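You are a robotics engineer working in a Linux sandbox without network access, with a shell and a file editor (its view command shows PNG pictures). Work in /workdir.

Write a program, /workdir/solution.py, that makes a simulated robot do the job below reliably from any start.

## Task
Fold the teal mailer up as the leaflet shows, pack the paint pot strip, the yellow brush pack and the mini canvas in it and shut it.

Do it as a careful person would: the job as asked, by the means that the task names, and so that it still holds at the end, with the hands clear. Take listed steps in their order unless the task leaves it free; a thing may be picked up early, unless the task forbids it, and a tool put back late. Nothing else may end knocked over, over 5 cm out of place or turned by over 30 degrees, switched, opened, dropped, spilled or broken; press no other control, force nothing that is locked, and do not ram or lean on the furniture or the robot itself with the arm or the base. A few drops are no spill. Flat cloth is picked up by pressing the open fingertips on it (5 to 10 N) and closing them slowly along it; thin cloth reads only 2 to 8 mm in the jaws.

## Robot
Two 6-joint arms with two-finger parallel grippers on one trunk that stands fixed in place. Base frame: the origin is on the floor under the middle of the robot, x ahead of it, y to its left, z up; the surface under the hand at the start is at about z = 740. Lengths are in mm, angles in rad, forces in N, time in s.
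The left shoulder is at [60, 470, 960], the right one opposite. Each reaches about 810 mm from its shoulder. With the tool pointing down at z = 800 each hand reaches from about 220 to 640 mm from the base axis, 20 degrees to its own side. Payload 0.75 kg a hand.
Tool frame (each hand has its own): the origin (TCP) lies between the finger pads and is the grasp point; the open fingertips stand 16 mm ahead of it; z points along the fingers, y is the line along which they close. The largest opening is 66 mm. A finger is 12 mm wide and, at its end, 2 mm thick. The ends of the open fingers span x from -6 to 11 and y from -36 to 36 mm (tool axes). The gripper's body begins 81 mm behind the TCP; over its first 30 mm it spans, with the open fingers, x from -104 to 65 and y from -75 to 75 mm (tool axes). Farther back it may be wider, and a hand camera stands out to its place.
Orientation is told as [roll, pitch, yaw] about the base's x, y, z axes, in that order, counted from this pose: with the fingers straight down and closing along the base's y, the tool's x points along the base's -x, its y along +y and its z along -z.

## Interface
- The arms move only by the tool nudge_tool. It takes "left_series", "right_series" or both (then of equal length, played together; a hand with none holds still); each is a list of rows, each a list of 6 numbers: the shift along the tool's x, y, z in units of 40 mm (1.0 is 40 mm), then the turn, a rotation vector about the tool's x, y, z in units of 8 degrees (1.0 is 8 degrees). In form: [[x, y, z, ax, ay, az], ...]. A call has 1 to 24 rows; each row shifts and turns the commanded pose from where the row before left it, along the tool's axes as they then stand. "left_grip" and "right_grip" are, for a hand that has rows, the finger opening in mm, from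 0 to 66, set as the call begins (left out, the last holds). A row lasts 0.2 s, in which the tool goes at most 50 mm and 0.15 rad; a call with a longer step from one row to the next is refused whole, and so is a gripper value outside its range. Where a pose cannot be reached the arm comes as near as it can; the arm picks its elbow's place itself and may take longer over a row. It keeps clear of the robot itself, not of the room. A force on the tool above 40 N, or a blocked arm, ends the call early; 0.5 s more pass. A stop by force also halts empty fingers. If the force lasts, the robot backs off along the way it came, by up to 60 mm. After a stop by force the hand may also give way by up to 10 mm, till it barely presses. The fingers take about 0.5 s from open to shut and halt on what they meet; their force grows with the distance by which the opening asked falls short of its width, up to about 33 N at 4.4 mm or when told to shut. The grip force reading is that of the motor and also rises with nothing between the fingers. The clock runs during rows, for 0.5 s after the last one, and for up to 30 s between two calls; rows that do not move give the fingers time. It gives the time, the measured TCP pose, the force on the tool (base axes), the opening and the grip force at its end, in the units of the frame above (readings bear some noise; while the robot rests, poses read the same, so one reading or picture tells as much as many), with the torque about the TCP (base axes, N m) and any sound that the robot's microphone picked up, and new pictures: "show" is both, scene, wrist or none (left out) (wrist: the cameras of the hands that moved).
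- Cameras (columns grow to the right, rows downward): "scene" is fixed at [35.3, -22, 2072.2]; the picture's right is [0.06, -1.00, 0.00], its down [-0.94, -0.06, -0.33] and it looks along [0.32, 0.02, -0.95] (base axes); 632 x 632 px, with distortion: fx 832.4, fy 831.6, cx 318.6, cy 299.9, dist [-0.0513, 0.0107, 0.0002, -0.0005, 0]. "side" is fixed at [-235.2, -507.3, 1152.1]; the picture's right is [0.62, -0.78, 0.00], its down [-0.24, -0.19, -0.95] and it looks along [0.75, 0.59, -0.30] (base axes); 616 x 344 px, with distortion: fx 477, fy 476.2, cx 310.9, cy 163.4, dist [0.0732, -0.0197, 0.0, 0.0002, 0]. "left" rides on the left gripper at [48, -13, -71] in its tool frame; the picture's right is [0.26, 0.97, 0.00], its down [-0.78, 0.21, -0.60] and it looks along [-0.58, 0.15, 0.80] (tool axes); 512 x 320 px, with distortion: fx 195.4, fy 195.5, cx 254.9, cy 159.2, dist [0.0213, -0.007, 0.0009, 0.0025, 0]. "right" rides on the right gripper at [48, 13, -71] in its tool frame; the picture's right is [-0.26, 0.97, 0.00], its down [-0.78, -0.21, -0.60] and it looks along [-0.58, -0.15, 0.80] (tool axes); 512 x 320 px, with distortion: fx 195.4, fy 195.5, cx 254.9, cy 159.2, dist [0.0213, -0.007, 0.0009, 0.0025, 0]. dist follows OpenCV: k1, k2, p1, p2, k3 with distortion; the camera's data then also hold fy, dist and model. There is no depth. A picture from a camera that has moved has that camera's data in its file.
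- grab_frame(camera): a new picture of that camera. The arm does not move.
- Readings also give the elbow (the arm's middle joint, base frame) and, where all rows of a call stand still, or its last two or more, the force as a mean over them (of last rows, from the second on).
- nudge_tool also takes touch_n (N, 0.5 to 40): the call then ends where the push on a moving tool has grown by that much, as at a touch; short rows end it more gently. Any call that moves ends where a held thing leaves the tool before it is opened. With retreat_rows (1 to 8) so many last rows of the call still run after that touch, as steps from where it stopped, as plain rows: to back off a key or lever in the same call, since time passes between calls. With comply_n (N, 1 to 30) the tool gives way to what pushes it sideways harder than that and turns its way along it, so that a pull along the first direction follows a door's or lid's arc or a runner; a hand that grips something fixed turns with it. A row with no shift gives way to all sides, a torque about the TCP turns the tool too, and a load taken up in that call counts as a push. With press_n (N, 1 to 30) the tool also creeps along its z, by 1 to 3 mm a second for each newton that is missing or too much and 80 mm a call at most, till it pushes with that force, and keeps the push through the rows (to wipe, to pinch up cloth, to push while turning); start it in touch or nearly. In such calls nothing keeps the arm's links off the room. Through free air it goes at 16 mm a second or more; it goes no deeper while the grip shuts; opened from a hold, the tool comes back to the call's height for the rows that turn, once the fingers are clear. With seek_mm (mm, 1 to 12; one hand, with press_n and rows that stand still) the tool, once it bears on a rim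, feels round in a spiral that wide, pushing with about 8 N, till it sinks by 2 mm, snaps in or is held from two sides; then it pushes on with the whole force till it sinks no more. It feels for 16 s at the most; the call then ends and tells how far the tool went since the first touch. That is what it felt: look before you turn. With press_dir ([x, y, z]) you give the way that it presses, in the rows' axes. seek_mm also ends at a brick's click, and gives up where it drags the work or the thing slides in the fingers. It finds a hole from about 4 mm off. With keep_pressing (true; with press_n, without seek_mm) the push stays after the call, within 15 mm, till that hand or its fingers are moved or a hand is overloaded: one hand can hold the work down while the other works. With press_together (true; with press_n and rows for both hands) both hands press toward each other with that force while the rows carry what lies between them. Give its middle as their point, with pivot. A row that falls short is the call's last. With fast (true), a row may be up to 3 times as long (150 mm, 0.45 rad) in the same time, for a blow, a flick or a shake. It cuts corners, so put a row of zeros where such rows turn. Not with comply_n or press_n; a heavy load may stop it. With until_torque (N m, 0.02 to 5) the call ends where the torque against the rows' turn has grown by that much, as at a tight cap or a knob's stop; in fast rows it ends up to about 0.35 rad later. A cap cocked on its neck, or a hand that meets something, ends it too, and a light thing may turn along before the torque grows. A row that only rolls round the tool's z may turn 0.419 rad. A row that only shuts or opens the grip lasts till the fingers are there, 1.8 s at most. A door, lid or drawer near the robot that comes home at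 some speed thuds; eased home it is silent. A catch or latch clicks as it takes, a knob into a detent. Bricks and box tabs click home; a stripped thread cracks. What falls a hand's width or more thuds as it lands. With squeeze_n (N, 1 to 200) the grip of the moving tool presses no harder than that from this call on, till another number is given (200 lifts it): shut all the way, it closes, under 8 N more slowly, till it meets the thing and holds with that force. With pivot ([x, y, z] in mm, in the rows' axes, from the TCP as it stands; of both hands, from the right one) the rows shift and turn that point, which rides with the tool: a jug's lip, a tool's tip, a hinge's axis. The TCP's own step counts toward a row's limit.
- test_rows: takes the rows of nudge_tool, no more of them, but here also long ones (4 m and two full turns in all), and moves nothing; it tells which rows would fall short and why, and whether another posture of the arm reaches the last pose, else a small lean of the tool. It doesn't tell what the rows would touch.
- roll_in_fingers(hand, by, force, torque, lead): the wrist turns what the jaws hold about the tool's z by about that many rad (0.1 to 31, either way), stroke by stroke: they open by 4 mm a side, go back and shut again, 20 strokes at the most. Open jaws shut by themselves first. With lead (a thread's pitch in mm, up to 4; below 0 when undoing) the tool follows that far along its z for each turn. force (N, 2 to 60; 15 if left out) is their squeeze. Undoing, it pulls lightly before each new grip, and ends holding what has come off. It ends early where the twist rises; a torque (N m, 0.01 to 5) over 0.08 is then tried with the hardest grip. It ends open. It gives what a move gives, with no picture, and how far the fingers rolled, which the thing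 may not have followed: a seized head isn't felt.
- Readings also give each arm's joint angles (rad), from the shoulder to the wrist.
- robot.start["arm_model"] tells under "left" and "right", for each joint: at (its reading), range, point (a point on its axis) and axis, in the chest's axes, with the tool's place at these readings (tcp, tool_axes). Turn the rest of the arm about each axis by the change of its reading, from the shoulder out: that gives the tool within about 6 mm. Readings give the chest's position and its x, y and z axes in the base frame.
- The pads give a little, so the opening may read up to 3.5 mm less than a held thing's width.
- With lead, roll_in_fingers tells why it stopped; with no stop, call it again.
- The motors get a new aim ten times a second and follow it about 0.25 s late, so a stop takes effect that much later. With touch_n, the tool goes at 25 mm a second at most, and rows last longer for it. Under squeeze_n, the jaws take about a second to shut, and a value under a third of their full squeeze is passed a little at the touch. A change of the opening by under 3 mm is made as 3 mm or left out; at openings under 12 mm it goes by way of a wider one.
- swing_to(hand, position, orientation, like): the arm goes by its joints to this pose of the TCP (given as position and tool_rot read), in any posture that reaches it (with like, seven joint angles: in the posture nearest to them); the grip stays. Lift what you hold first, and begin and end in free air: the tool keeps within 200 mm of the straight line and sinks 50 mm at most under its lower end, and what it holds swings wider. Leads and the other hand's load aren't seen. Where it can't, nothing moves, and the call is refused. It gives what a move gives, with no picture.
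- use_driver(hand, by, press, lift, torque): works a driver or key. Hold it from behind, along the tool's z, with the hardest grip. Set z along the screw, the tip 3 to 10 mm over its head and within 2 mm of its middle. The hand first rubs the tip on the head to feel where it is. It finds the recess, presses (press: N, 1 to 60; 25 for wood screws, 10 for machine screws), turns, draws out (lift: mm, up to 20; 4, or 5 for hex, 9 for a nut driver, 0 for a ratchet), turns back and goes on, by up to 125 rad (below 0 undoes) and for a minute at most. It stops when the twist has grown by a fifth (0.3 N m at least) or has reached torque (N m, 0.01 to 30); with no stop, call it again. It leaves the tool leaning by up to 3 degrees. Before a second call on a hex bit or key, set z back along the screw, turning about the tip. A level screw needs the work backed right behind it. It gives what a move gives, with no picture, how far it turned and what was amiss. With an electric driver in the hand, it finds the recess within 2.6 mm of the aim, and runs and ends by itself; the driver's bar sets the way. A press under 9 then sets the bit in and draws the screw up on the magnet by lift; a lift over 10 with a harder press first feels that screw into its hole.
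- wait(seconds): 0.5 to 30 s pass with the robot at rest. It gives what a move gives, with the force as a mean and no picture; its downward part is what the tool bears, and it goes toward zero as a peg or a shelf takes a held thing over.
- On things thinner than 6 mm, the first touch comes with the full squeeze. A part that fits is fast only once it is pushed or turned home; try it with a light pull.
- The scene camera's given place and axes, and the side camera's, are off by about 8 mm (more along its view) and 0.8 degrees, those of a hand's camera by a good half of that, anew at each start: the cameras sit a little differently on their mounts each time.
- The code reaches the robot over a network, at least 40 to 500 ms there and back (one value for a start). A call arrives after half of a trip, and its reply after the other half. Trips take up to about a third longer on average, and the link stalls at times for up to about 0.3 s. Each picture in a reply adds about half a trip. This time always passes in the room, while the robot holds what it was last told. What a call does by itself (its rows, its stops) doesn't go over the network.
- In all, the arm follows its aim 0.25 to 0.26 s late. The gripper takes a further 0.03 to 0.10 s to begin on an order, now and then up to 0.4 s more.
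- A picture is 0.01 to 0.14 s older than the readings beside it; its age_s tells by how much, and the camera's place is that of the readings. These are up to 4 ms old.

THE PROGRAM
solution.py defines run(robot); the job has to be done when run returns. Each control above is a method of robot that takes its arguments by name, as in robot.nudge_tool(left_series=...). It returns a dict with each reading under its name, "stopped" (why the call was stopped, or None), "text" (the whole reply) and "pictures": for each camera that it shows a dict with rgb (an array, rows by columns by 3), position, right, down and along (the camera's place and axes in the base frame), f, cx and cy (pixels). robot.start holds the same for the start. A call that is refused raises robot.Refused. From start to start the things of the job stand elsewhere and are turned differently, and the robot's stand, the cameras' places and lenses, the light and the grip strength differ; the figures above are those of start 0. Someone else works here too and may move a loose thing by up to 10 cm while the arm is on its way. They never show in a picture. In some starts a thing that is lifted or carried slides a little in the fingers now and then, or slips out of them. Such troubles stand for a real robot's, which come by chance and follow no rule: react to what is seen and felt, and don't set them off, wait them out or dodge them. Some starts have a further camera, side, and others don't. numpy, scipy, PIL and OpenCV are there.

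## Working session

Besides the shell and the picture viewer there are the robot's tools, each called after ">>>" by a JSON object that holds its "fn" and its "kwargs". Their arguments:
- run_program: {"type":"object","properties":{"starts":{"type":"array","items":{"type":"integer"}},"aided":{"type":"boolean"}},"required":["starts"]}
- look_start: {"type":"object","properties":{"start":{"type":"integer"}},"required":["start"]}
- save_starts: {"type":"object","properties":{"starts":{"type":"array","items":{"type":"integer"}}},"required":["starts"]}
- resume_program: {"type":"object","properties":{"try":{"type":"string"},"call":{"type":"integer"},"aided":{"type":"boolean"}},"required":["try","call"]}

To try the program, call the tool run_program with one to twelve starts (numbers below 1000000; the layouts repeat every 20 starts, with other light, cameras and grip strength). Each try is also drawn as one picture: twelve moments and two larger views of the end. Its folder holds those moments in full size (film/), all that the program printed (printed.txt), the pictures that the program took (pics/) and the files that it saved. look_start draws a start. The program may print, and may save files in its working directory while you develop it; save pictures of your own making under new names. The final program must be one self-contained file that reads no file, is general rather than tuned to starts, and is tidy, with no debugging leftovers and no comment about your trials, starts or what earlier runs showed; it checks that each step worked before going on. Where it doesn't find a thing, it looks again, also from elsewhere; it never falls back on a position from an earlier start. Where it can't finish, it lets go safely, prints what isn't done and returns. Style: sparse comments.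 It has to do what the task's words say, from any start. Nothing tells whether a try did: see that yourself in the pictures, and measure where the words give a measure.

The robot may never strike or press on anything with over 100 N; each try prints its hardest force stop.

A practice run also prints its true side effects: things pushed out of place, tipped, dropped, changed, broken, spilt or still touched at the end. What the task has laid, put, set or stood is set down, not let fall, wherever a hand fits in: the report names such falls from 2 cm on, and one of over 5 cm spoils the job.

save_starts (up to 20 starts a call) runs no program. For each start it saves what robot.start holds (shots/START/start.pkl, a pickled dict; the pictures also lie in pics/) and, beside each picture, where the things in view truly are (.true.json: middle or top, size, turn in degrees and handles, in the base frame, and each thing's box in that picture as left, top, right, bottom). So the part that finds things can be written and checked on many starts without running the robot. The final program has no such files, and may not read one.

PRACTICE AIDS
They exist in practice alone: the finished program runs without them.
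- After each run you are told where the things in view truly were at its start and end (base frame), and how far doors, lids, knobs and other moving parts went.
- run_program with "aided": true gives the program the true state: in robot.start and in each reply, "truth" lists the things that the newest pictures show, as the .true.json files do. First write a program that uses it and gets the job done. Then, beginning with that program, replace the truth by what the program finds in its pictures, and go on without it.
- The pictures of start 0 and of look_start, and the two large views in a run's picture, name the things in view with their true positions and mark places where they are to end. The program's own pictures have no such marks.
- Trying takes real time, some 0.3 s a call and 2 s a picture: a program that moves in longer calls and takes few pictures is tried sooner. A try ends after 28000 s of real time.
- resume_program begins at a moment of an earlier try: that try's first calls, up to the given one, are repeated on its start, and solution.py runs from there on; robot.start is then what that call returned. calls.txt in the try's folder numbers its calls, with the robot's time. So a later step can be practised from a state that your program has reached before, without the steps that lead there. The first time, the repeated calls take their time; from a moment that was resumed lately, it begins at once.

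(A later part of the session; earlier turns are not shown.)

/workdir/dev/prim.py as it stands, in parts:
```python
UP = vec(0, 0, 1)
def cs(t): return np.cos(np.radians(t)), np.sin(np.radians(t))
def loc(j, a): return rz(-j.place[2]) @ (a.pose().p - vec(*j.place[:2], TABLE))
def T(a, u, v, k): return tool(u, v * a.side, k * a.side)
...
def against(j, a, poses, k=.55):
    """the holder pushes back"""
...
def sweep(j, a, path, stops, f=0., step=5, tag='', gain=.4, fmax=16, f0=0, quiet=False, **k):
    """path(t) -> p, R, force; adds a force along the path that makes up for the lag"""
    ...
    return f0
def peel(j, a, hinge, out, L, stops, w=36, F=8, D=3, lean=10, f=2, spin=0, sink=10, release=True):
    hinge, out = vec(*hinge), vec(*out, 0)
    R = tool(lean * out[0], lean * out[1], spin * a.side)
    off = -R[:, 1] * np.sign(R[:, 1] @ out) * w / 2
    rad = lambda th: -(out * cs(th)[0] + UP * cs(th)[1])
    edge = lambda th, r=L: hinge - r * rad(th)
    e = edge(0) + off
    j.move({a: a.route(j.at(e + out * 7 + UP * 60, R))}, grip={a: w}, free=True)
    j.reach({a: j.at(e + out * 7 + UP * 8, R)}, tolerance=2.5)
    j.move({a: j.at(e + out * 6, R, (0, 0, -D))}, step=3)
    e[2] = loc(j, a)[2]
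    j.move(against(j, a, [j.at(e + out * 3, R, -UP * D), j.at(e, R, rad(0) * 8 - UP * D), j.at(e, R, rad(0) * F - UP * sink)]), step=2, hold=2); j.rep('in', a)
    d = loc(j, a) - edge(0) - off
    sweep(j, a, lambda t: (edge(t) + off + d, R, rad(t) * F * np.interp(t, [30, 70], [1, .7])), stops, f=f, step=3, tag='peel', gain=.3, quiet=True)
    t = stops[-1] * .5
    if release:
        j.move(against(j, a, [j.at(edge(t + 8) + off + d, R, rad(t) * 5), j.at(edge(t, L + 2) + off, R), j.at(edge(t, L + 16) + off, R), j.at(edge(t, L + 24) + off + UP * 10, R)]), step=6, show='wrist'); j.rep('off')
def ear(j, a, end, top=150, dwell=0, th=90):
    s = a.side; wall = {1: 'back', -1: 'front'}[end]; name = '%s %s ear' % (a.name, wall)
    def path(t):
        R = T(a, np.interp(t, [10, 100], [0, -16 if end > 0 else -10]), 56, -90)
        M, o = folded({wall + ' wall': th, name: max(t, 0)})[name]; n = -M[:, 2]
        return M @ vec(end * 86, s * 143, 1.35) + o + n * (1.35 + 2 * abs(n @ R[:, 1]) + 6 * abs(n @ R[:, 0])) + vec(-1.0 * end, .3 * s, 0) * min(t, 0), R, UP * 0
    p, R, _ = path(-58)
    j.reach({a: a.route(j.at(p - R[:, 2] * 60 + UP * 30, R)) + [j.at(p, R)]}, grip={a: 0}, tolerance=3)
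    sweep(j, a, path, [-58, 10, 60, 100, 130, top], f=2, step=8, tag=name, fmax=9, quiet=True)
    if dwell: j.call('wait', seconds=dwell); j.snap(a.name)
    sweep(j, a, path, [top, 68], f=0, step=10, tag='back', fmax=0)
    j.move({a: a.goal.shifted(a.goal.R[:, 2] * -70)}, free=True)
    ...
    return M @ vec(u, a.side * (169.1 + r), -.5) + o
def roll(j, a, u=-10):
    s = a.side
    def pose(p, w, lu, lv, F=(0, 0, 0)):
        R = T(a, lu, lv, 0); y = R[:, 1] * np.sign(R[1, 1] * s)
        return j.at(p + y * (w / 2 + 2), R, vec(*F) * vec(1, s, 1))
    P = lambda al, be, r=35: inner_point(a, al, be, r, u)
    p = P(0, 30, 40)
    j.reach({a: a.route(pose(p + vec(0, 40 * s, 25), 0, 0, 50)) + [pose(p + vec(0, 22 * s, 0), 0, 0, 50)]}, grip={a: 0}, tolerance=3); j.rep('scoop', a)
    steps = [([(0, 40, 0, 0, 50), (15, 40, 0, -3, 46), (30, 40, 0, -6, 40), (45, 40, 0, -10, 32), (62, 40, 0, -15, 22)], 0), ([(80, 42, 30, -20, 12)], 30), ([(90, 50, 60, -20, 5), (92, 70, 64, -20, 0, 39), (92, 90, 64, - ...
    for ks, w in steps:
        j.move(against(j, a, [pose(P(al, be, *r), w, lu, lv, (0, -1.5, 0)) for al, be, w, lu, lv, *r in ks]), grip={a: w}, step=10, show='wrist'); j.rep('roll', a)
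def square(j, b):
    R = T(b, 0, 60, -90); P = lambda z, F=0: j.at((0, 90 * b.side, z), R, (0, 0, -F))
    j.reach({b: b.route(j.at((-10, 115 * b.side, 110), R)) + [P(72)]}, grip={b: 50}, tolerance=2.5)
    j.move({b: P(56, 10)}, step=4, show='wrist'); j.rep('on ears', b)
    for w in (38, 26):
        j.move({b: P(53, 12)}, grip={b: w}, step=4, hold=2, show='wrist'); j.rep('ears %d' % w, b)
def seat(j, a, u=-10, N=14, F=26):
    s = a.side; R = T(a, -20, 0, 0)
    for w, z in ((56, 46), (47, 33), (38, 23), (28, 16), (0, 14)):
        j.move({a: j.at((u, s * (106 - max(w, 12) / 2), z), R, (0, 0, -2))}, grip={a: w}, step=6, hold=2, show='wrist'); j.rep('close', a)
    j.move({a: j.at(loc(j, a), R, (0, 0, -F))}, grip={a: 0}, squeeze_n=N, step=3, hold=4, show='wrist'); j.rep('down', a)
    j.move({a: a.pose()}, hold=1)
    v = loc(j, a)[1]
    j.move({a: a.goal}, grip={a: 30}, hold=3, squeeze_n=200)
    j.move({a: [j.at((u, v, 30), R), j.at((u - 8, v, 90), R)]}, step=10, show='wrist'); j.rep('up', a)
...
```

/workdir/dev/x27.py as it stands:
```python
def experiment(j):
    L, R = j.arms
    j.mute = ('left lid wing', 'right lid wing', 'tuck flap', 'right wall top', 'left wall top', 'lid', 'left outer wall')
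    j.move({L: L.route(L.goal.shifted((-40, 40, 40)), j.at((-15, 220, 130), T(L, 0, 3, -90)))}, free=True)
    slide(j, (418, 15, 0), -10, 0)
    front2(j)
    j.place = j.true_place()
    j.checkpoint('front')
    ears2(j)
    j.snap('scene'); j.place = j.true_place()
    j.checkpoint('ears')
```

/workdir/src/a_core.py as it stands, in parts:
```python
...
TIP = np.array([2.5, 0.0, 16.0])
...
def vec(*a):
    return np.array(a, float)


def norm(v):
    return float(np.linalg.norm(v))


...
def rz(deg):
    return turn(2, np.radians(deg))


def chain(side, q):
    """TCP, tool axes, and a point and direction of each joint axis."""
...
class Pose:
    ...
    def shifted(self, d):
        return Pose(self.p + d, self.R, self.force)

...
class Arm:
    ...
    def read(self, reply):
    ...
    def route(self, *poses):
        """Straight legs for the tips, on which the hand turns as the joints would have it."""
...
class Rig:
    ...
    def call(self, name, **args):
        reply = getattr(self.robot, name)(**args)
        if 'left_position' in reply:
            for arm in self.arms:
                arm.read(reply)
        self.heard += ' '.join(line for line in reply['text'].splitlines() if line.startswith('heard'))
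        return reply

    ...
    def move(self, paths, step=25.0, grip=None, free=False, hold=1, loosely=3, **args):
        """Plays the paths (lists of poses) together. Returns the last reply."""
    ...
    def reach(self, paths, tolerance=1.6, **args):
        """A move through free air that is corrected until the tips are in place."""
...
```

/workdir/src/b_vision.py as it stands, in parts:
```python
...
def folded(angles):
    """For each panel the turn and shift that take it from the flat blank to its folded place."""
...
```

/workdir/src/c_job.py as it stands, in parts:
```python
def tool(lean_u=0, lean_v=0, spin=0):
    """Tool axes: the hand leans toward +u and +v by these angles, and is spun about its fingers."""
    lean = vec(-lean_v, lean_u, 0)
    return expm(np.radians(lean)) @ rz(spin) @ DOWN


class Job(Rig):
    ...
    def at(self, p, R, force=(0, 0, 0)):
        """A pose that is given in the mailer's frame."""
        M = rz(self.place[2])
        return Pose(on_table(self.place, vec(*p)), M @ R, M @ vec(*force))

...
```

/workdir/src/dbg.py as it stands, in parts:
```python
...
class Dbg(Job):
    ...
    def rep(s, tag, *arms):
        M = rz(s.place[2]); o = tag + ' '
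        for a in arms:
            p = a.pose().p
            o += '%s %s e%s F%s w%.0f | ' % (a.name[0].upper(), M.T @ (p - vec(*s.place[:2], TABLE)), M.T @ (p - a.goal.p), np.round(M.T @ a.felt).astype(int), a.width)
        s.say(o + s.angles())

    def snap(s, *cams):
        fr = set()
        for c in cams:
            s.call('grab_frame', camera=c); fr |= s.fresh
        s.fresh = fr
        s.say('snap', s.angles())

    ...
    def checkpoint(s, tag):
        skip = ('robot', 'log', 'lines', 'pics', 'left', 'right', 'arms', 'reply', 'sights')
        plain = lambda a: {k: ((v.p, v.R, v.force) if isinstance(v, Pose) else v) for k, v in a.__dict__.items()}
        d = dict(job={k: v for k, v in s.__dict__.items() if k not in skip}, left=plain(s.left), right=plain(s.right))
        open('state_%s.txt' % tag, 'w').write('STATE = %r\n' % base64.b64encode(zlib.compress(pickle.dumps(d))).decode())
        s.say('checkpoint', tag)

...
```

```bash
cd /workdir && python3 - <<'EOF'
s=open('dev/prim.py').read()
a=s.index('def peel('); b=s.index('def ear(')
s=s[:a]+'''def peel(j, a, hinge, out, L, stops, w=36, F=8, D=3, lean=10, f=2, spin=0, sink=10, release=True):
    hinge, out = vec(*hinge), vec(*out, 0)
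    R = tool(lean * out[0], lean * out[1], spin * a.side)
    off = -R[:, 1] * np.sign(R[:, 1] @ out) * w / 2
    rad = lambda th: -(out * cs(th)[0] + UP * cs(th)[1])
    edge = lambda th, r=L: hinge - r * rad(th)
    for attempt in range(3):
        e = edge(0) + off
        j.move({a: a.route(j.at(e + out * 7 + UP * 60, R))}, grip={a: w}, free=True)
        j.reach({a: j.at(e + out * 7 + UP * 8, R)}, tolerance=2.5)
        j.move({a: j.at(e + out * 6, R, (0, 0, -D))}, step=3)
        e[2] = loc(j, a)[2]
        j.move(against(j, a, [j.at(e + out * 3, R, -UP * D), j.at(e, R, rad(0) * 8 - UP * D), j.at(e, R, rad(0) * F - UP * (D + F * .15))]), step=2, hold=4); j.rep('in', a)
        j.move(against(j, a, [j.at(e, R, rad(0) * F - UP * sink)]), step=2, hold=1); j.rep('sink', a)
        d = loc(j, a) - edge(0) - off
        sweep(j, a, lambda t: (edge(t) + off + d, R, rad(t) * F * np.interp(t, [30, 70], [1, .7])), stops, f=f, step=3, tag='peel', gain=.3, quiet=True)
        if norm((loc(j, a) - off - d - hinge) * (np.abs(out) + UP)) > L - 8: break
        j.move(against(j, a, [a.pose(), a.pose().shifted(UP * 50)]), step=15)
    t = stops[-1] * .5
    if release:
        j.move(against(j, a, [j.at(edge(t + 8) + off + d, R, rad(t) * 5), j.at(edge(t, L + 2) + off, R), j.at(edge(t, L + 16) + off, R), j.at(edge(t, L + 24) + off + UP * 10, R)]), step=6, show='wrist'); j.rep('off')
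'''+s[b:]
s=s.replace("    if dwell: j.call('wait', seconds=dwell); j.snap(a.name)\n    sweep(j, a, path, [top, 68]","    if dwell: j.call('wait', seconds=dwell)\n    sweep(j, a, path, [top, 68]")
open('dev/prim.py','w').write(s)
EOF
cat >> dev/x27.py <<'EOF'
    a, b = L, R
    j.mute = ('left lid wing', 'right lid wing', 'tuck flap', 'right wall top', 'right back ear', 'right front ear', 'lid')
    peel(j, a, (-8, 165.8 * a.side, 1.35), (0, a.side), 61, [0, 15, 35, 55, 78], F=10)
    j.checkpoint('peeled')
    roll(j, a)
    seat(j, a)
EOF
dev/mk x27 runs/046_start16/state_back.txt
```

```text
(no output)
```

>>> {"fn": "resume_program", "kwargs": {"try": "046_start16", "call": 119, "aided": true}}

```text
start 16: the program ran to its end; ended at 474 s after 94 calls; force stops 0; side effects: kit box is still touched; picture: runs/048_start16/film.png
truly, at the start (base frame, mm): teal mailer middle [350.0, -20.0, 741.0], turned -93.0 degrees; paint pot strip middle [442.0, 382.0, 749.0], turned 10.0 degrees; teal mailer inside top [354.0, -20.0, 743.0], turned -93.0 degrees; yellow brush pack middle [593.0, -249.0, 748.0], turned 50.0 degrees; mini canvas middle [454.0, -358.0, 748.0], turned 92.0 degrees; teal mailer left wall top middle [360.0, 146.0, 741.0], turned to 0.0 degrees (shut 90.0, open 0.0); teal mailer left inner wall middle [362.0, 178.0, 741.0], turned to 0.0 degrees (shut 90.0, open 0.0); teal mailer left outer wall middle [358.0, 113.0, 741.0], turned to 0.0 degrees (shut 90.0, open 0.0); teal mailer left back ear middle [447.0, 102.0, 741.0], turned to 0.0 degrees (shut 90.0, open 0.0); teal mailer left front ear middle [268.0, 112.0, 741.0], turned to -0.0 degrees (shut 90.0, open 0.0); teal mailer left lid wing middle [538.0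, 83.0, 741.0], turned to 0.0 degrees (shut 90.0, open 0.0); teal mailer back wall middle [441.0, -25.0, 741.0], turned to -0.0 degrees (shut 90.0, open 0.0); teal mailer right wall top middle [341.0, -185.0, 741.0], turned to 0.0 degrees (shut 90.0, open 0.0); teal mailer right inner wall middle [339.0, -218.0, 741.0], turned to 0.0 degrees (shut 90.0, open 0.0); teal mailer right outer wall middle [343.0, -153.0, 741.0], turned to 0.0 degrees (shut 90.0, open 0.0); teal mailer right back ear middle [433.0, -152.0, 741.0], turned to 0.0 degrees (shut 90.0, open 0.0)
truly, at the end (base frame, mm): teal mailer middle [439.0, 27.0, 741.0], turned -77.0 degrees; paint pot strip middle [442.0, 382.0, 749.0], turned 10.0 degrees; teal mailer inside top [443.0, 28.0, 743.0], turned -77.0 degrees; yellow brush pack middle [593.0, -249.0, 748.0], turned 50.0 degrees; mini canvas middle [454.0, -358.0, 748.0], turned 92.0 degrees; teal mailer front wall middle [375.0, 12.0, 770.0], turned to 81.5 degrees (shut 90.0, open 0.0); teal mailer right outer wall middle [469.0, -103.0, 741.0], turned to 0.0 degrees (shut 90.0, open 0.0); teal mailer back wall middle [500.0, 41.0, 771.0], turned to 87.4 degrees (shut 90.0, open 0.0); teal mailer right front ear middle [401.0, -112.0, 769.0], turned to -4.6 degrees (shut 90.0, open 0.0); teal mailer right back ear middle [545.0, -71.0, 769.0], turned to -44.1 degrees (shut 90.0, open 0.0); teal mailer right wall top middle [476.0, -135.0, 742.0], turned to 0.4 degrees (shut 90.0, open 0.0); teal mailer lid middle [504.0, 42.0, 860.0], turned to 0.1 degrees (shut 90.0, open 0.0); teal mailer right lid wing middle [529.0, -69.0, 862.0], turned to 0.3 degrees (shut 90.0, open 0.0); teal mailer right inner wall middle [483.0, -166.0, 742.0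], turned to 0.1 degrees (shut 90.0, open 0.0); teal mailer left inner wall middle [394.0, 220.0, 742.0], turned to 0.1 degrees (shut 90.0, open 0.0); teal mailer left front ear middle [331.0, 127.0, 767.0], turned to -37.6 degrees (shut 90.0, open 0.0)
truly, parts that move: teal mailer left wall top turns from 90 (shut) to 0 (open) degrees: 0 at the start, -0.1 to 0 on the way, -0.1 at the end; teal mailer left inner wall turns from 90 (shut) to 0 (open) degrees: 0 at the start, 0 to 0.2 on the way, 0.1 at the end; teal mailer left outer wall turns from 90 (shut) to 0 (open) degrees: 0 at the start, 0 to 0.5 on the way, 0.1 at the end; teal mailer left back ear turns from 90 (shut) to 0 (open) degrees: 0 at the start, -44.4 to 0 on the way, -44.2 at the end; teal mailer left front ear turns from 90 (shut) to 0 (open) degrees: -0 at the start, -73.4 to 1.3 on the way, -37.6 at the end; teal mailer left lid wing turns from 90 (shut) to 0 (open) degrees: 0 at the start, 0 to 4.9 on the way, 4.6 at the end; teal mailer back wall turns from 90 (shut) to 0 (open) degrees: -0 at the start, -0 to 87.4 on the way, 87.4 at the end; teal mailer right wall top turns from 90 (shut) to 0 (open) degrees: 0 at the start, -0.2 to 0.4 on the way, 0.4 at the end
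 145.2 L [-11.9 -66.9  35.6] e[-5.5 -2.4  1.8] F[-3  2 21] w34 | box [ 7.  2. -3.] t0 z0 bw=86 fw=147 lfe=-23 rbe=-44 rfe=-23
166 flat 154 now 148.1 L [-10.3 -67.4  34.1] e[-5.2 -2.9  2.6] F[-7  8 23] w35 | box [ 7.  2. -3.] t0 z0 bw=86 fw=150 lfe=-33 rbe=-44 rfe=-33
167 flat 157 now 152.8 L [ -8.7 -67.6  31. ] e[-4.6 -3.1  1.5] F[-6  8 23] w34 | box [ 7.  2. -3.] t0 z0 bw=86 fw=156 lfe=-53 rbe=-44 rfe=-53
168 flat 159 now 157.9 L [ -7.2 -67.3  27.5] e[-3.8 -2.8 -0.6] F[-3  3 19] w34 | box [ 7.  2. -3.] t0 z0 bw=86 fw=161 lfe=-73 rbe=-44 rfe=-73
171 snap box [ 7.  2. -3.] t0 z0 bw=86 fw=158 lfe=-65 rbe=-44 rfe=-65
172 front 82 f 0.0 lag -0.0 L [-52.2 -64.4  49. ] e[ 0.3  0.9 -1.6] F[ 4 -6 -2] w36 | box [ 7.  2. -3.] t0 z0 bw=86 fw=95 lfe=-38 rbe=-44 rfe=-38
176 snap box [ 7.  2. -3.] t0 z0 bw=86 fw=95 lfe=-38 rbe=-44 rfe=-38
176 checkpoint front
182 hold L [-3.6 43.7  6.4] e[-0.1 -0.2 -0.1] F[ 2 -1 20] w0 | box [ 1.1 -0.9  0. ] t0 z0 bw=86 fw=95 lbe=-44 lfe=-38 rfe=-38
189 right front ear 146 f 0.3 lag 0.1 R [-33.2 -67.7  24.3] e[-0.2 -0.4 -1.6] F[1 1 4] w0 | box [23.3 13.2 16. ] t0 z0 bw=87 fw=94 lbe=-44 lfe=-38 rfe=4
191 back 68 f 0.0 lag -0.1 R [ -24.4 -120.1   25.6] e[-0.9  0.6 -0.3] F[ 2  3 -4] w0 | box [23.3 13.2 16. ] t0 z0 bw=87 fw=94 lbe=-44 lfe=-38 rfe=4
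198 right back ear 146 f 0.3 lag -0.1 R [ 35.  -67.6  25.4] e[ 0.9 -1.  -0.4] F[-2 -3  3] w0 | box [23.3 13.2 16. ] t0 z0 bw=87 fw=84 lbe=-44 lfe=-38 rbe=-44 rfe=-11
200 back 68 f 0.0 lag 1.4 R [  24.9 -122.2   25.5] e[ 1.2 -0.9 -0.3] F[-3 -2  2] w0 | box [23.3 13.2 16. ] t0 z0 bw=87 fw=82 lbe=-44 lfe=-38 rbe=-44 rfe=-5
204 snap box [23.4 12.2 16. ] t0 z0 bw=87 fw=82 lfe=-38 rfe=-5
213 hold R [ -2.7 -46.8   5.1] e[ 0.2 -0.4  0. ] F[-3 -2 24] w0 | box [1.2 0.7 0. ] t0 z0 bw=87 fw=82 lfe=-38 rbe=-44 rfe=-5
213   experiment(j)
    ~~~~~~~~~~^^^
  File "solution.py", line 935, in experiment
    ears2(j)
    ~~~~~^^^
  File "solution.py", line 924, in ears2
    ear(j, a, -1, 146, 4)
    ~~~^^^^^^^^^^^^^^^^^^
  File "solution.py", line 775, in ear
    j.reach({a: a.route(j.at(p - R[:, 2] * 60 + UP * 30, R)) + [j.at(p, R)]}, grip={a: 0}, tolerance=3)
    ~~~~~~~^^^^^^^^^^^^^^^^^^^^^^^^^^^^^^^^^^^^^^^^^^^^^^^^^^^^^^^^^^^^^^^^^^^^^^^^^^^^^^^^^^^^^^^^^^^^
  File "solution.py", line 295, in reach
    reply = self.move(paths, free=True, **args)
  File "solution.py", line 261, in move
    raise Failed('a pose is out of the %s arm\'s reach' % arm.name)
<run_path>.Failed: a pose is out of the left arm's reach
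```

```bash
cd /workdir && head -22 runs/048_start16/lines.txt | cut -c1-220
```

```text
125 slid L [-14.8 192.7   5.1] e[-1.1 -0.7  0.4] F[-8  3 13] w0 | R [ -15.4 -189.     4. ] e[-2.5  2.6  0.4] F[-8 -4 13] w0 | box [-10.8  -1.5   0.5] t0 z1 lbe=-44 lfe=1 rbe=-44
127 up box [-9.8 -0.5  0.5] t0 z0 lbe=-44 lfe=1 rbe=-44
134 hold R [  18.6 -129.     4.7] e[ 0.1 -0.3  0. ] F[ 3  1 20] w0 | box [1. 1. 0.] t0 z0 bw=86 lfe=1 rbe=-44
139 in L [-100.5  -80.6    6.3] e[1.8 1.4 0.1] F[-13  11   7] w38 | box [1. 1. 0.] t0 z0 bw=86 lfe=1 rbe=-44
140 sink L [-100.7  -80.6    6.2] e[1.6 1.4 0.1] F[-10  -1  14] w38 | box [1. 1. 0.] t0 z0 bw=86 lfe=1 rbe=-44
144 peel 60 f 1.8 lag -7.8 L [-55.  -67.1  43.9] e[ 16.4  13.6 -13. ] F[-5  9  1] w36 | box [ 2.  1. -1.] t0 z0 bw=86 fw=7 lfe=1 rbe=-44
149 in L [-99.1 -81.5   6.3] e[3.2 0.5 0.1] F[-11   4   8] w38 | box [ 2.  1. -1.] t0 z0 bw=86 fw=7 lfe=1 rbe=-44
150 sink L [-99.4 -81.4   6.2] e[ 2.9  0.6 -0. ] F[-10   4  12] w38 | box [ 2.  1. -1.] t0 z1 bw=86 fw=7 lfe=1 rbe=-44
154 peel 60 f 5.8 lag 5.5 L [-72.3 -79.6  49.6] e[-2.2  1.8 -7.3] F[-11  11   3] w37 | box [ 5.  1. -2.] t0 z1 bw=86 fw=58 lfe=1 rbe=-44
155 off box [ 5.  1. -2.] t0 z0 bw=86 fw=27 lfe=1 rbe=-44
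163 front 140 f 9.7 lag 2.1 L [-14.5 -66.2  41. ] e[-2.8 -1.7  0.2] F[-6  2  9] w36 | box [ 7.  2. -3.] t0 z0 bw=86 fw=137 lfe=-2 rbe=-44 rfe=-3
164 flat 149 now 142.0 L [-12.9 -67.   37.9] e[-5.6 -2.5  2.8] F[-5  8 21] w34 | box [ 7.  2. -3.] t0 z0 bw=86 fw=143 lfe=-12 rbe=-44 rfe=-12
165 flat 150 now 145.2 L [-11.9 -66.9  35.6] e[-5.5 -2.4  1.8] F[-3  2 21] w34 | box [ 7.  2. -3.] t0 z0 bw=86 fw=147 lfe=-23 rbe=-44 rfe=-23
166 flat 154 now 148.1 L [-10.3 -67.4  34.1] e[-5.2 -2.9  2.6] F[-7  8 23] w35 | box [ 7.  2. -3.] t0 z0 bw=86 fw=150 lfe=-33 rbe=-44 rfe=-33
167 flat 157 now 152.8 L [ -8.7 -67.6  31. ] e[-4.6 -3.1  1.5] F[-6  8 23] w34 | box [ 7.  2. -3.] t0 z0 bw=86 fw=156 lfe=-53 rbe=-44 rfe=-53
168 flat 159 now 157.9 L [ -7.2 -67.3  27.5] e[-3.8 -2.8 -0.6] F[-3  3 19] w34 | box [ 7.  2. -3.] t0 z0 bw=86 fw=161 lfe=-73 rbe=-44 rfe=-73
171 snap box [ 7.  2. -3.] t0 z0 bw=86 fw=158 lfe=-65 rbe=-44 rfe=-65
172 front 82 f 0.0 lag -0.0 L [-52.2 -64.4  49. ] e[ 0.3  0.9 -1.6] F[ 4 -6 -2] w36 | box [ 7.  2. -3.] t0 z0 bw=86 fw=95 lfe=-38 rbe=-44 rfe=-38
176 snap box [ 7.  2. -3.] t0 z0 bw=86 fw=95 lfe=-38 rbe=-44 rfe=-38
176 checkpoint front
182 hold L [-3.6 43.7  6.4] e[-0.1 -0.2 -0.1] F[ 2 -1 20] w0 | box [ 1.1 -0.9  0. ] t0 z0 bw=86 fw=95 lbe=-44 lfe=-38 rfe=-38
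189 right front ear 146 f 0.3 lag 0.1 R [-33.2 -67.7  24.3] e[-0.2 -0.4 -1.6] F[1 1 4] w0 | box [23.3 13.2 16. ] t0 z0 bw=87 fw=94 lbe=-44 lfe=-38 rfe=4
```

```bash
cd /workdir && cat > dev/tr.py <<'EOF'
import pickle,sys,numpy as np
exec(open('/workdir/src/a_core.py').read())
np.set_printoptions(precision=1,suppress=True,linewidth=200)
r,a0,a1=sys.argv[1],int(sys.argv[2]),int(sys.argv[3])
L=pickle.load(open('/workdir/runs/%s/log.pkl'%r,'rb'))
for e in L:
    if a0<=e['n']<=a1:
        o='%d %s '%(e['n'],e['name'][:5])
        for h in sys.argv[4]:
            n,s={'L':('left',1),'R':('right',-1)}[h]
            a=e[n]; p,R=chain(s,a['q']+a['cal'][:6])[:2]; p=p+a['cal'][6:9]+R@TIP; pl=e['place']; M=rz(-pl[2])
            o+='%s %s e%s f%s F%s w%.0f | '%(h,M@(p-vec(pl[0],pl[1],740)),M@(p-a['goal'][0]),np.round(M@a['goal'][2]).astype(int),np.round(M@a['felt']).astype(int),a['w'])
        print(o)
EOF
python3 dev/tr.py 048_start16 182 189 RL; python3 dev/tr.py 047_start16 174 180 R
```

```text
182 nudge R [ -60.8 -238.3  152. ] e[-0.8  1.7  2. ] f[0 0 0] F[ 2  1 -2] w0 | L [-3.6 43.7  6.4] e[-0.1 -0.2 -0.1] f[  0   0 -19] F[ 2 -1 20] w0 | 
183 nudge R [-119.3 -127.8   27.2] e[ 3.6 -2.2  1.3] f[0 0 0] F[-1 -1  3] w0 | L [-3.6 43.7  6.4] e[-0.1 -0.3 -0.1] f[  0   0 -19] F[ 1 -1 19] w0 | 
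184 nudge R [-120.5 -125.2   26.9] e[2.4 0.4 1. ] f[0 0 0] F[ 0 -2  3] w0 | L [-3.6 43.7  6.4] e[-0.1 -0.3 -0.1] f[  0   0 -19] F[ 1  0 19] w0 | 
185 nudge R [ -55.  -143.    26.1] e[2.8 0.  0.2] f[2 1 0] F[-3 -1  3] w0 | L [-3.5 43.7  6.4] e[-0.  -0.3 -0.1] f[ -1  -1 -19] F[ 4 -2 21] w0 | 
186 nudge R [ -28.7 -128.3   23.8] e[-1.9 -2.4 -2.1] f[0 1 0] F[-5 -6  4] w0 | L [-0.6 48.   6.4] e[ 2.9  4.  -0.1] f[  0   0 -19] F[ 0  2 11] w0 | 
187 nudge R [ -15.5 -104.2   20.9] e[ 2.7 -6.5 -5. ] f[0 2 0] F[-5 -9  4] w0 | L [ 3.4 51.7  6.7] e[6.9 7.7 0.2] f[  0  -1 -19] F[ 3  4 11] w0 | 
188 nudge R [-33.3 -68.7  27.3] e[-8.4  7.9  1.5] f[-1  5  0] F[-2 -2  3] w0 | L [ 4.4 53.5  6.5] e[ 7.8  9.5 -0. ] f[  1  -3 -19] F[ 2  4 11] w0 | 
189 nudge R [-33.2 -67.7  24.3] e[-0.2 -0.4 -1.6] f[0 0 0] F[1 1 4] w0 | L [ 4.2 53.2  6.3] e[ 7.7  9.3 -0.2] f[  0   0 -19] F[ 2  2 22] w0 | 
174 nudge R [ -32.4 -179.6   62.1] e[-2.2 -1.  -2.6] f[0 0 0] F[ 3  2 -4] w0 | 
175 nudge R [ 124.5 -127.1   25.5] e[ 1.6 -1.5 -0.3] f[0 0 0] F[-5 -2  4] w0 | 
176 nudge R [  57.4 -142.3   24.2] e[-0.5  0.7 -1.6] f[-2  1  0] F[ 6  1 -4] w0 | 
177 nudge R [  46.2 -143.1   29.3] e[ 19.2 -16.7   3.5] f[-1  2  0] F[ 5 -6  0] w0 | 
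178 nudge R [  4.6 -81.4  29.7] e[-13.8  15.7   3.8] f[-1  9  0] F[-4 -2  2] w0 | 
179 nudge R [ 22.8 -72.9  28.1] e[-2.9  2.9  2.3] f[1 3 0] F[-4 -3  2] w0 | 
180 nudge R [ 34.2 -67.5  27.4] e[ 0.2 -0.9  1.5] f[1 3 0] F[-5 -4  3] w0 | 
```

```bash
cd /workdir && python3 - <<'EOF'
s=open('dev/prim.py').read()
s=s.replace("R = T(a, np.interp(t, [10, 100], [0, -16 if end > 0 else -10]), 56, -90)","R = T(a, np.interp(t, [20, 100], [6 * end, -16 if end > 0 else -10]), np.interp(t, [40, 100], [47, 55]), -90)")
s=s.replace("return M @ vec(end * 86, s * 143, 1.35) + o","return M @ vec(end * np.interp(t, [40, 100], [72, 78]), s * np.interp(t, [30, 80], [149, 144]), 1.35) + o")
s=s.replace("vec(-1.0 * end, .3 * s, 0) * min(t, 0)","vec(-1.0 * end, .38 * s, 0) * min(t, 0)")
s=s.replace("[-58, 10, 60, 100, 130, top], f=2, step=8, tag=name, fmax=9, quiet=True","[-58, -10, 25, 60, 100, 130, top], f=2, step=6, tag=name, fmax=5, quiet=True")
open('dev/prim.py','w').write(s)
s=open('dev/x27.py').read()
a=s.index('    j.move({L'); b=s.index('    ears2')
open('dev/x28.py','w').write(s[:a]+s[b:])
EOF
dev/mk x28 && python3 dev/dry.py "[(415,15,-2)]" "{'back wall':90}" | awk '{k=$2 $3; if(k!=p)print; p=k}' ;  dev/mk x28 runs/048_start16/state_front.txt
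```

```text
7 ear 775   right J5min 31 jump 16 elbow 123 J46 171
8 sweep 742   right J5min 35 jump 2 elbow 128 J46 171
36 ear 775   left J5min 37 jump 9 elbow 122 J46 170
37 sweep 742   left J5min 39 jump 2 elbow 128 J46 170
68 roll 794   left J5min 26 jump 17 elbow 105 J46 53
70 seat 804 L.d405/tuck flap 6 
75 seat 805 L.d405/left lid wing 6 L.d405/lid 6 
76 seat 806 L.d405/left lid wing 6 L.d405/lid 6 
77 seat 808 L.d405/left lid wing 6 L.d405/lid 6 
78 seat 809 L.d405/left lid wing 6 L.d405/lid 6 L.d405/tuck flap 8 
done (415, 15, -2) 78
```

```bash
cd /workdir && python3 - <<'EOF'
s=open('dev/prim.py').read()
s=s.replace("np.interp(t, [40, 100], [47, 55]), -90)","np.interp(t, [40, 100], [47, 55]), np.interp(t, [-58, 0], [-76 if end < 0 else -90, -90]))")
s=s.replace("s = a.side; R = T(a, -20, 0, 0)\n    for w, z","s = a.side; R = T(a, -22, 0, 0)\n    for w, z")
open('dev/prim.py','w').write(s)
EOF
dev/mk x28 && python3 dev/dry.py "[(415,15,-2)]" "{'back wall':90}" | awk '{k=$2 $3; if(k!=p)print; p=k}' ;  dev/mk x28 runs/048_start16/state_front.txt
```

```text
7 ear 775   right J5min 31 jump 16 elbow 123 J46 157
8 sweep 742   right J5min 35 jump 2 elbow 128 J46 161
68 roll 794   left J5min 26 jump 17 elbow 105 J46 53
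70 seat 804 L.d405/tuck flap 9 
75 seat 805 L.d405/lid 10 L.d405/left lid wing 10 
76 seat 806 L.d405/lid 10 L.d405/left lid wing 10 
77 seat 808 L.d405/lid 10 L.d405/left lid wing 10 
78 seat 809 L.d405/left lid wing 10 L.d405/lid 10 L.d405/tuck flap 12 
done (415, 15, -2) 78
```

>>> {"fn": "resume_program", "kwargs": {"try": "048_start16", "call": 176, "aided": true}}

```text
start 16: the program ran to its end; ended at 580 s after 83 calls; force stops 0; side effects: kit box is still touched; picture: runs/049_start16/film.png
truly, at the start (base frame, mm): teal mailer middle [350.0, -20.0, 741.0], turned -93.0 degrees; paint pot strip middle [442.0, 382.0, 749.0], turned 10.0 degrees; teal mailer inside top [354.0, -20.0, 743.0], turned -93.0 degrees; yellow brush pack middle [593.0, -249.0, 748.0], turned 50.0 degrees; mini canvas middle [454.0, -358.0, 748.0], turned 92.0 degrees; teal mailer left wall top middle [360.0, 146.0, 741.0], turned to 0.0 degrees (shut 90.0, open 0.0); teal mailer left inner wall middle [362.0, 178.0, 741.0], turned to 0.0 degrees (shut 90.0, open 0.0); teal mailer left outer wall middle [358.0, 113.0, 741.0], turned to 0.0 degrees (shut 90.0, open 0.0); teal mailer left back ear middle [447.0, 102.0, 741.0], turned to 0.0 degrees (shut 90.0, open 0.0); teal mailer left front ear middle [268.0, 112.0, 741.0], turned to -0.0 degrees (shut 90.0, open 0.0); teal mailer left lid wing middle [538.0, 83.0, 741.0], turned to 0.0 degrees (shut 90.0, open 0.0); teal mailer back wall middle [441.0, -25.0, 741.0], turned to -0.0 degrees (shut 90.0, open 0.0); teal mailer right wall top middle [341.0, -185.0, 741.0], turned to 0.0 degrees (shut 90.0, open 0.0); teal mailer right inner wall middle [339.0, -218.0, 741.0], turned to 0.0 degrees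 (shut 90.0, open 0.0); teal mailer right outer wall middle [343.0, -153.0, 741.0], turned to 0.0 degrees (shut 90.0, open 0.0); teal mailer right back ear middle [433.0, -152.0, 741.0], turned to 0.0 degrees (shut 90.0, open 0.0)
truly, at the end (base frame, mm): teal mailer middle [416.0, 18.0, 741.0], turned -90.0 degrees; paint pot strip middle [443.0, 381.0, 749.0], turned 10.0 degrees; teal mailer inside top [420.0, 18.0, 743.0], turned -90.0 degrees; yellow brush pack middle [593.0, -249.0, 748.0], turned 50.0 degrees; mini canvas middle [454.0, -358.0, 748.0], turned 92.0 degrees; teal mailer left inner wall middle [417.0, 133.0, 808.0], turned to 70.6 degrees (shut 90.0, open 0.0); teal mailer right front ear middle [376.0, -90.0, 773.0], turned to 73.0 degrees (shut 90.0, open 0.0); teal mailer right back ear middle [451.0, -87.0, 770.0], turned to 79.3 degrees (shut 90.0, open 0.0); teal mailer left wall top middle [417.0, 158.0, 791.0], turned to 30.5 degrees (shut 90.0, open 0.0); teal mailer left front ear middle [378.0, 121.0, 773.0], turned to 83.6 degrees (shut 90.0, open 0.0); teal mailer front wall middle [351.0, 18.0, 771.0], turned to 82.4 degrees (shut 90.0, open 0.0); teal mailer right outer wall middle [416.0, -115.0, 742.0], turned to 0.2 degrees (shut 90.0, open 0.0); teal mailer left outer wall middle [417.0, 140.0, 765.0], turned to 51.6 degrees (shut 90.0, open 0.0); teal mailer left lid wing middle [478.0, 131.0, 862.0], turned to 4.5 degrees (shut 90.0, open 0.0); teal mailer back wall middle [478.0, 18.0, 771.0], turned to 89.0 degrees (shut 90.0, open 0.0); teal mailer right wall top middle [415.0, -148.0, 742.0], turned to 0.4 degrees (shut 90.0, open 0.0)
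truly, parts that move: teal mailer left wall top turns from 90 (shut) to 0 (open) degrees: 0 at the start, -0.1 to 59.6 on the way, 30.5 at the end; teal mailer left inner wall turns from 90 (shut) to 0 (open) degrees: 0 at the start, 0 to 121.9 on the way, 70.6 at the end; teal mailer left outer wall turns from 90 (shut) to 0 (open) degrees: 0 at the start, -0.1 to 90.5 on the way, 51.6 at the end; teal mailer left back ear turns from 90 (shut) to 0 (open) degrees: 0 at the start, -44.4 to 145.5 on the way, 86.2 at the end; teal mailer left front ear turns from 90 (shut) to 0 (open) degrees: -0 at the start, -73.4 to 144.7 on the way, 83.6 at the end; teal mailer left lid wing turns from 90 (shut) to 0 (open) degrees: 0 at the start, 0 to 4.9 on the way, 4.5 at the end; teal mailer back wall turns from 90 (shut) to 0 (open) degrees: -0 at the start, -0 to 92.2 on the way, 89 at the end; teal mailer right wall top turns from 90 (shut) to 0 (open) degrees: 0 at the start, -0.2 to 0.5 on the way, 0.4 at the end
-44 lfe=143 rbe=79 rfe=73
224 back 68 f 0.0 lag -0.3 L [-21.6 121.6  14.5] e[ 0.  -0.3 -0.2] F[ 3 -3 -4] w0 | box [1. 1. 0.] t0 z0 bw=89 fw=78 lbe=-44 lfe=84 rbe=79 rfe=73
232 left back ear 146 f 2.4 lag 1.0 L [32.7 66.5 18.3] e[-0.7  0.7  0.4] F[-4  3  3] w0 | box [0. 0. 1.] t0 z0 bw=90 fw=78 lbe=144 lfe=84 rbe=79 rfe=73
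234 back 68 f 0.0 lag 1.7 L [ 21.  124.   10.7] e[-0.8  1.7 -3.9] F[-4  1  0] w0 | box [-1. -0.  1.] t0 z0 bw=90 fw=77 lbe=84 lfe=74 rbe=79 rfe=73
236 snap box [-1. -0.  1.] t0 z0 bw=90 fw=77 lbe=84 lfe=74 rbe=79 rfe=73
236 checkpoint ears
240 in L [ -8.4 207.2   5.4] e[-0.4 -1.9  0.2] F[-5  8  9] w37 | box [1. 0. 0.] t0 z0 bw=90 fw=77 lbe=84 lfe=74
241 sink L [ -8.6 207.2   5.5] e[-0.6 -1.9  0.2] F[ 0  6 16] w37 | box [1. 0. 0.] t0 z0 bw=90 fw=77 lbe=84 lfe=74
245 peel 78 f 3.7 lag -1.5 L [ -8.  157.4  65.4] e[ 0.6 -1.4  0.3] F[-2  6  7] w36 | box [1. 0. 0.] t0 z0 bw=90 fw=77 lbe=84 lfe=74 liw=63 lwt=21
246 off box [1. 0. 0.] t0 z0 bw=90 fw=77 lfe=74 liw=30 lwt=10
246 checkpoint peeled
247 scoop L [-10.6 228.7  20.2] e[-0.6  1.   0.3] F[-3  2  3] w0 | box [1. 0. 0.] t0 z0 bw=90 fw=77 lfe=74 liw=30 lwt=10
248 roll L [-10.8 128.4  93.2] e[-0.9  0.1 -1. ] F[-3  4  1] w0 | box [1. 0. 0.] t0 z0 bw=89 fw=77 lbe=85 lfe=74 liw=56 low=42 lwt=22
249 roll L [ -9.8 111.2  93.2] e[-0.4 -0.6 -0.2] F[-2  4  2] w30 | box [1. 0. 0.] t0 z0 bw=89 fw=77 lbe=87 lfe=80 liw=59 low=60 lwt=23
250 roll L [-10.2  85.7  65.8] e[-0.2 -2.5  0.3] F[-3  4  2] w64 | box [1. 0. 0.] t0 z0 bw=89 fw=77 lbe=89 lfe=88 liw=76 low=86 lwt=25
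251 close L [-10.2  79.6  43.6] e[-0.2  1.6 -2.4] F[-2  4  3] w56 | box [1. 0. 0.] t0 z0 bw=89 fw=77 lbe=90 lfe=91 liw=98 low=90 lwt=23
252 close L [-11.5  82.1  30.9] e[-1.5 -0.4 -2.1] F[ 1 -2  3] w47 | box [1. 0. 0.] t0 z0 bw=89 fw=77 lbe=90 lfe=89 liw=113 low=89 lwt=22
253 close L [-10.5  85.1  28.1] e[-0.5 -1.9  5.1] F[-3  2 13] w39 | box [1. 0. 0.] t0 z0 bw=89 fw=78 lbe=90 lfe=90 liw=116 low=90 lwt=26
254 close L [-9.9 89.1 23.9] e[ 0.1 -2.9  7.9] F[-5  4 18] w31 | box [1. 0. 0.] t0 z0 bw=89 fw=79 lbe=90 lfe=90 liw=116 low=90 lwt=37
255 close L [-9.9 92.7 22.8] e[ 0.1 -7.3  8.8] F[ 2 -6  4] w23 | box [1. 0. 0.] t0 z0 bw=89 fw=80 lbe=90 lfe=90 liw=117 low=90 lwt=43
256 down L [-14.1 100.4  11.3] e[ -4.2   7.7 -11.5] F[ 4 -1 18] w9 | box [-0.  1.  0.] t0 z0 bw=89 fw=82 lbe=90 lfe=90 liw=122 low=90 lwt=57
259 up L [-18.5 101.8  90.6] e[-0.5  1.2  0.6] F[ 1  0 -3] w29 | box [-0.  1.  0.] t0 z0 bw=89 fw=82 lbe=86 lfe=84 liw=71 low=52 lwt=30
```

```bash
cd /workdir && head -16 runs/049_start16/lines.txt | cut -c1-220
```

```text
182 hold L [-2.3 44.9  6.5] e[ 0.2 -0.1 -0. ] F[ 2 -3 19] w0 | box [ 1.1 -0.9  0. ] t0 z0 bw=86 fw=95 lbe=-44 lfe=-38 rfe=-38
190 right front ear 146 f 3.1 lag 6.9 R [-26.5 -70.2  18. ] e[ 6.  -3.6  0.1] F[ 1 -5  5] w0 | box [3.9 1.2 2. ] t0 z0 bw=86 fw=81 lbe=-44 lfe=-38 rbe=-44 rfe=154
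192 back 68 f 0.0 lag -0.2 R [ -20.4 -122.    13.5] e[ 1.2 -0.1 -1.1] F[ 2  2 -4] w0 | box [2.9 1.2 2. ] t0 z0 bw=86 fw=82 lbe=-44 lfe=-38 rbe=-44 rfe=91
200 right back ear 146 f 1.7 lag 0.3 R [ 33.7 -66.7  17.8] e[ 0.3 -0.8 -0.1] F[-4 -4  2] w0 | box [2.9 2.2 2. ] t0 z0 bw=89 fw=82 lbe=-44 lfe=-38 rbe=137 rfe=91
202 back 68 f 0.0 lag 0.7 R [  22.9 -122.8   15.2] e[ 1.1 -0.4  0.6] F[-1  0 -3] w0 | box [1.9 2.1 2. ] t0 z0 bw=89 fw=82 lbe=-44 lfe=-38 rbe=79 rfe=73
206 snap box [2.9 2.2 2. ] t0 z0 bw=89 fw=82 rbe=79 rfe=73
215 hold R [ -2.4 -46.5   5.3] e[ 0.3 -0.3  0. ] F[ 0  1 23] w0 | box [1. 1. 0.] t0 z0 bw=89 fw=82 rbe=79 rfe=73
222 left front ear 146 f 2.3 lag 1.5 L [-32.   68.3  15.9] e[ 0.4  1.8 -2. ] F[ 4  0 -4] w0 | box [1. 1. 0.] t0 z0 bw=89 fw=80 lbe=-44 lfe=143 rbe=79 rfe=73
224 back 68 f 0.0 lag -0.3 L [-21.6 121.6  14.5] e[ 0.  -0.3 -0.2] F[ 3 -3 -4] w0 | box [1. 1. 0.] t0 z0 bw=89 fw=78 lbe=-44 lfe=84 rbe=79 rfe=73
232 left back ear 146 f 2.4 lag 1.0 L [32.7 66.5 18.3] e[-0.7  0.7  0.4] F[-4  3  3] w0 | box [0. 0. 1.] t0 z0 bw=90 fw=78 lbe=144 lfe=84 rbe=79 rfe=73
234 back 68 f 0.0 lag 1.7 L [ 21.  124.   10.7] e[-0.8  1.7 -3.9] F[-4  1  0] w0 | box [-1. -0.  1.] t0 z0 bw=90 fw=77 lbe=84 lfe=74 rbe=79 rfe=73
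236 snap box [-1. -0.  1.] t0 z0 bw=90 fw=77 lbe=84 lfe=74 rbe=79 rfe=73
236 checkpoint ears
240 in L [ -8.4 207.2   5.4] e[-0.4 -1.9  0.2] F[-5  8  9] w37 | box [1. 0. 0.] t0 z0 bw=90 fw=77 lbe=84 lfe=74
241 sink L [ -8.6 207.2   5.5] e[-0.6 -1.9  0.2] F[ 0  6 16] w37 | box [1. 0. 0.] t0 z0 bw=90 fw=77 lbe=84 lfe=74
245 peel 78 f 3.7 lag -1.5 L [ -8.  157.4  65.4] e[ 0.6 -1.4  0.3] F[-2  6  7] w36 | box [1. 0. 0.] t0 z0 bw=90 fw=77 lbe=84 lfe=74 liw=63 lwt=21
```

```bash
cd /workdir && python3 - <<'EOF'
s=open('dev/prim.py').read()
s=s.replace("[6 * end, -16 if end > 0 else -10]","[6 * end, -13 * end]")
s=s.replace("    t = stops[-1] * .5\n    if release:\n","""    t = stops[-1] * .5
    if release == 'gently':
        j.call('wait', seconds=2)
        j.move(against(j, a, [j.at(edge(t + 4) + off + d, R, rad(t) * 5), j.at(edge(t + 4, L + 2) + off, R), j.at(edge(t + 4, L + 14) + off, R), j.at(edge(t, L + 24) + off + UP * 10, R)]), step=5, show='wrist'); j.rep('off')
    elif release:
""")
a=s.index('def roll('); b=s.index('def square')
s=s[:a]+'''def flap_point(a, al, top, inner, r, u):
    n = a.name
    M, o = folded({n + ' outer wall': al, n + ' wall top': top, n + ' inner wall': inner})[n + ' inner wall']
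    return M @ vec(u, a.side * (169.1 + r), -.5) + o
def roll(j, a, u=-10):
    s = a.side
    def pose(p, w, lu, lv, F=(0, 0, 0)):
        R = T(a, lu, lv, 0); y = R[:, 1] * np.sign(R[1, 1] * s)
        return j.at(p + y * (w / 2 + 2), R, vec(*F) * vec(1, s, 1))
    P = lambda *k: flap_point(a, *k, u)
    j.reach({a: a.route(pose(vec(u, 245 * s, 45), 0, 0, 44)) + [pose(vec(u, 240 * s, 10), 0, 0, 44)]}, grip={a: 0}, tolerance=2.5)
    j.move({a: [pose(vec(u, 234 * s, 4), 0, 0, 44, (0, 0, -1)), pose(vec(u, 218 * s, 4), 0, 0, 44, (0, -3, -1))]}, step=4, hold=2, show='wrist'); j.rep('scoop', a)
    steps = [([(5, 3, 3, 47, 0, 0, 44), (15, 8, 8, 46, 0, -2, 44), (30, 10, 10, 40, 0, -6, 40)], 0), ([(45, 10, 10, 35, 0, -10, 34), (62, 10, 10, 35, 0, -15, 26), (80, 12, 12, 35, 0, -20, 18), (90, 18, 14, 35, 0, -22, 14)], 0),
             ([(91, 40, 14, 36, 50, -22, 6)], 50), ([(91, 62, 14, 38, 64, -22, 0)], 64), ([(91, 84, 16, 42, 64, -22, 0)], 64)]
    for ks, w in steps:
        j.move(against(j, a, [pose(P(al, t, i, r), w, lu, lv, (0, -1.5, 0)) for al, t, i, r, w, lu, lv in ks]), grip={a: w}, step=7, show='wrist'); j.rep('roll', a)
'''+s[b:]
open('dev/prim.py','w').write(s)
s=open('dev/stages.py').read()
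s=s.replace("ear(j, a, -1, 146, 4)\n        ear(j, a, 1, 146, 4)","ear(j, a, -1, 138, 4)\n        ear(j, a, 1, 140, 4)")
open('dev/stages.py','w').write(s)
s=open('dev/x28.py').read()
s=s.replace("[0, 15, 35, 55, 78], F=10)","[0, 14, 30], F=9, release='gently')")
open('dev/x28.py','w').write(s)
EOF
dev/mk x28 && python3 dev/dry.py "[(415,15,-2)]" "{'back wall':90}" | awk '{k=$2 $3; if(k!=p)print; p=k}' ;  dev/mk x28 runs/048_start16/state_front.txt
```

```text
7 ear 778   right J5min 31 jump 16 elbow 123 J46 157
8 sweep 742   right J5min 35 jump 2 elbow 128 J46 161
69 roll 802 L.d405/tuck flap 10 
72 seat 812 L.d405/tuck flap 10 
77 seat 813 L.d405/lid 10 L.d405/left lid wing 10 
78 seat 814 L.d405/lid 10 L.d405/left lid wing 10 
79 seat 816 L.d405/lid 10 L.d405/left lid wing 10 
80 seat 817 L.d405/left lid wing 10 L.d405/lid 10 L.d405/tuck flap 12 
done (415, 15, -2) 80
```

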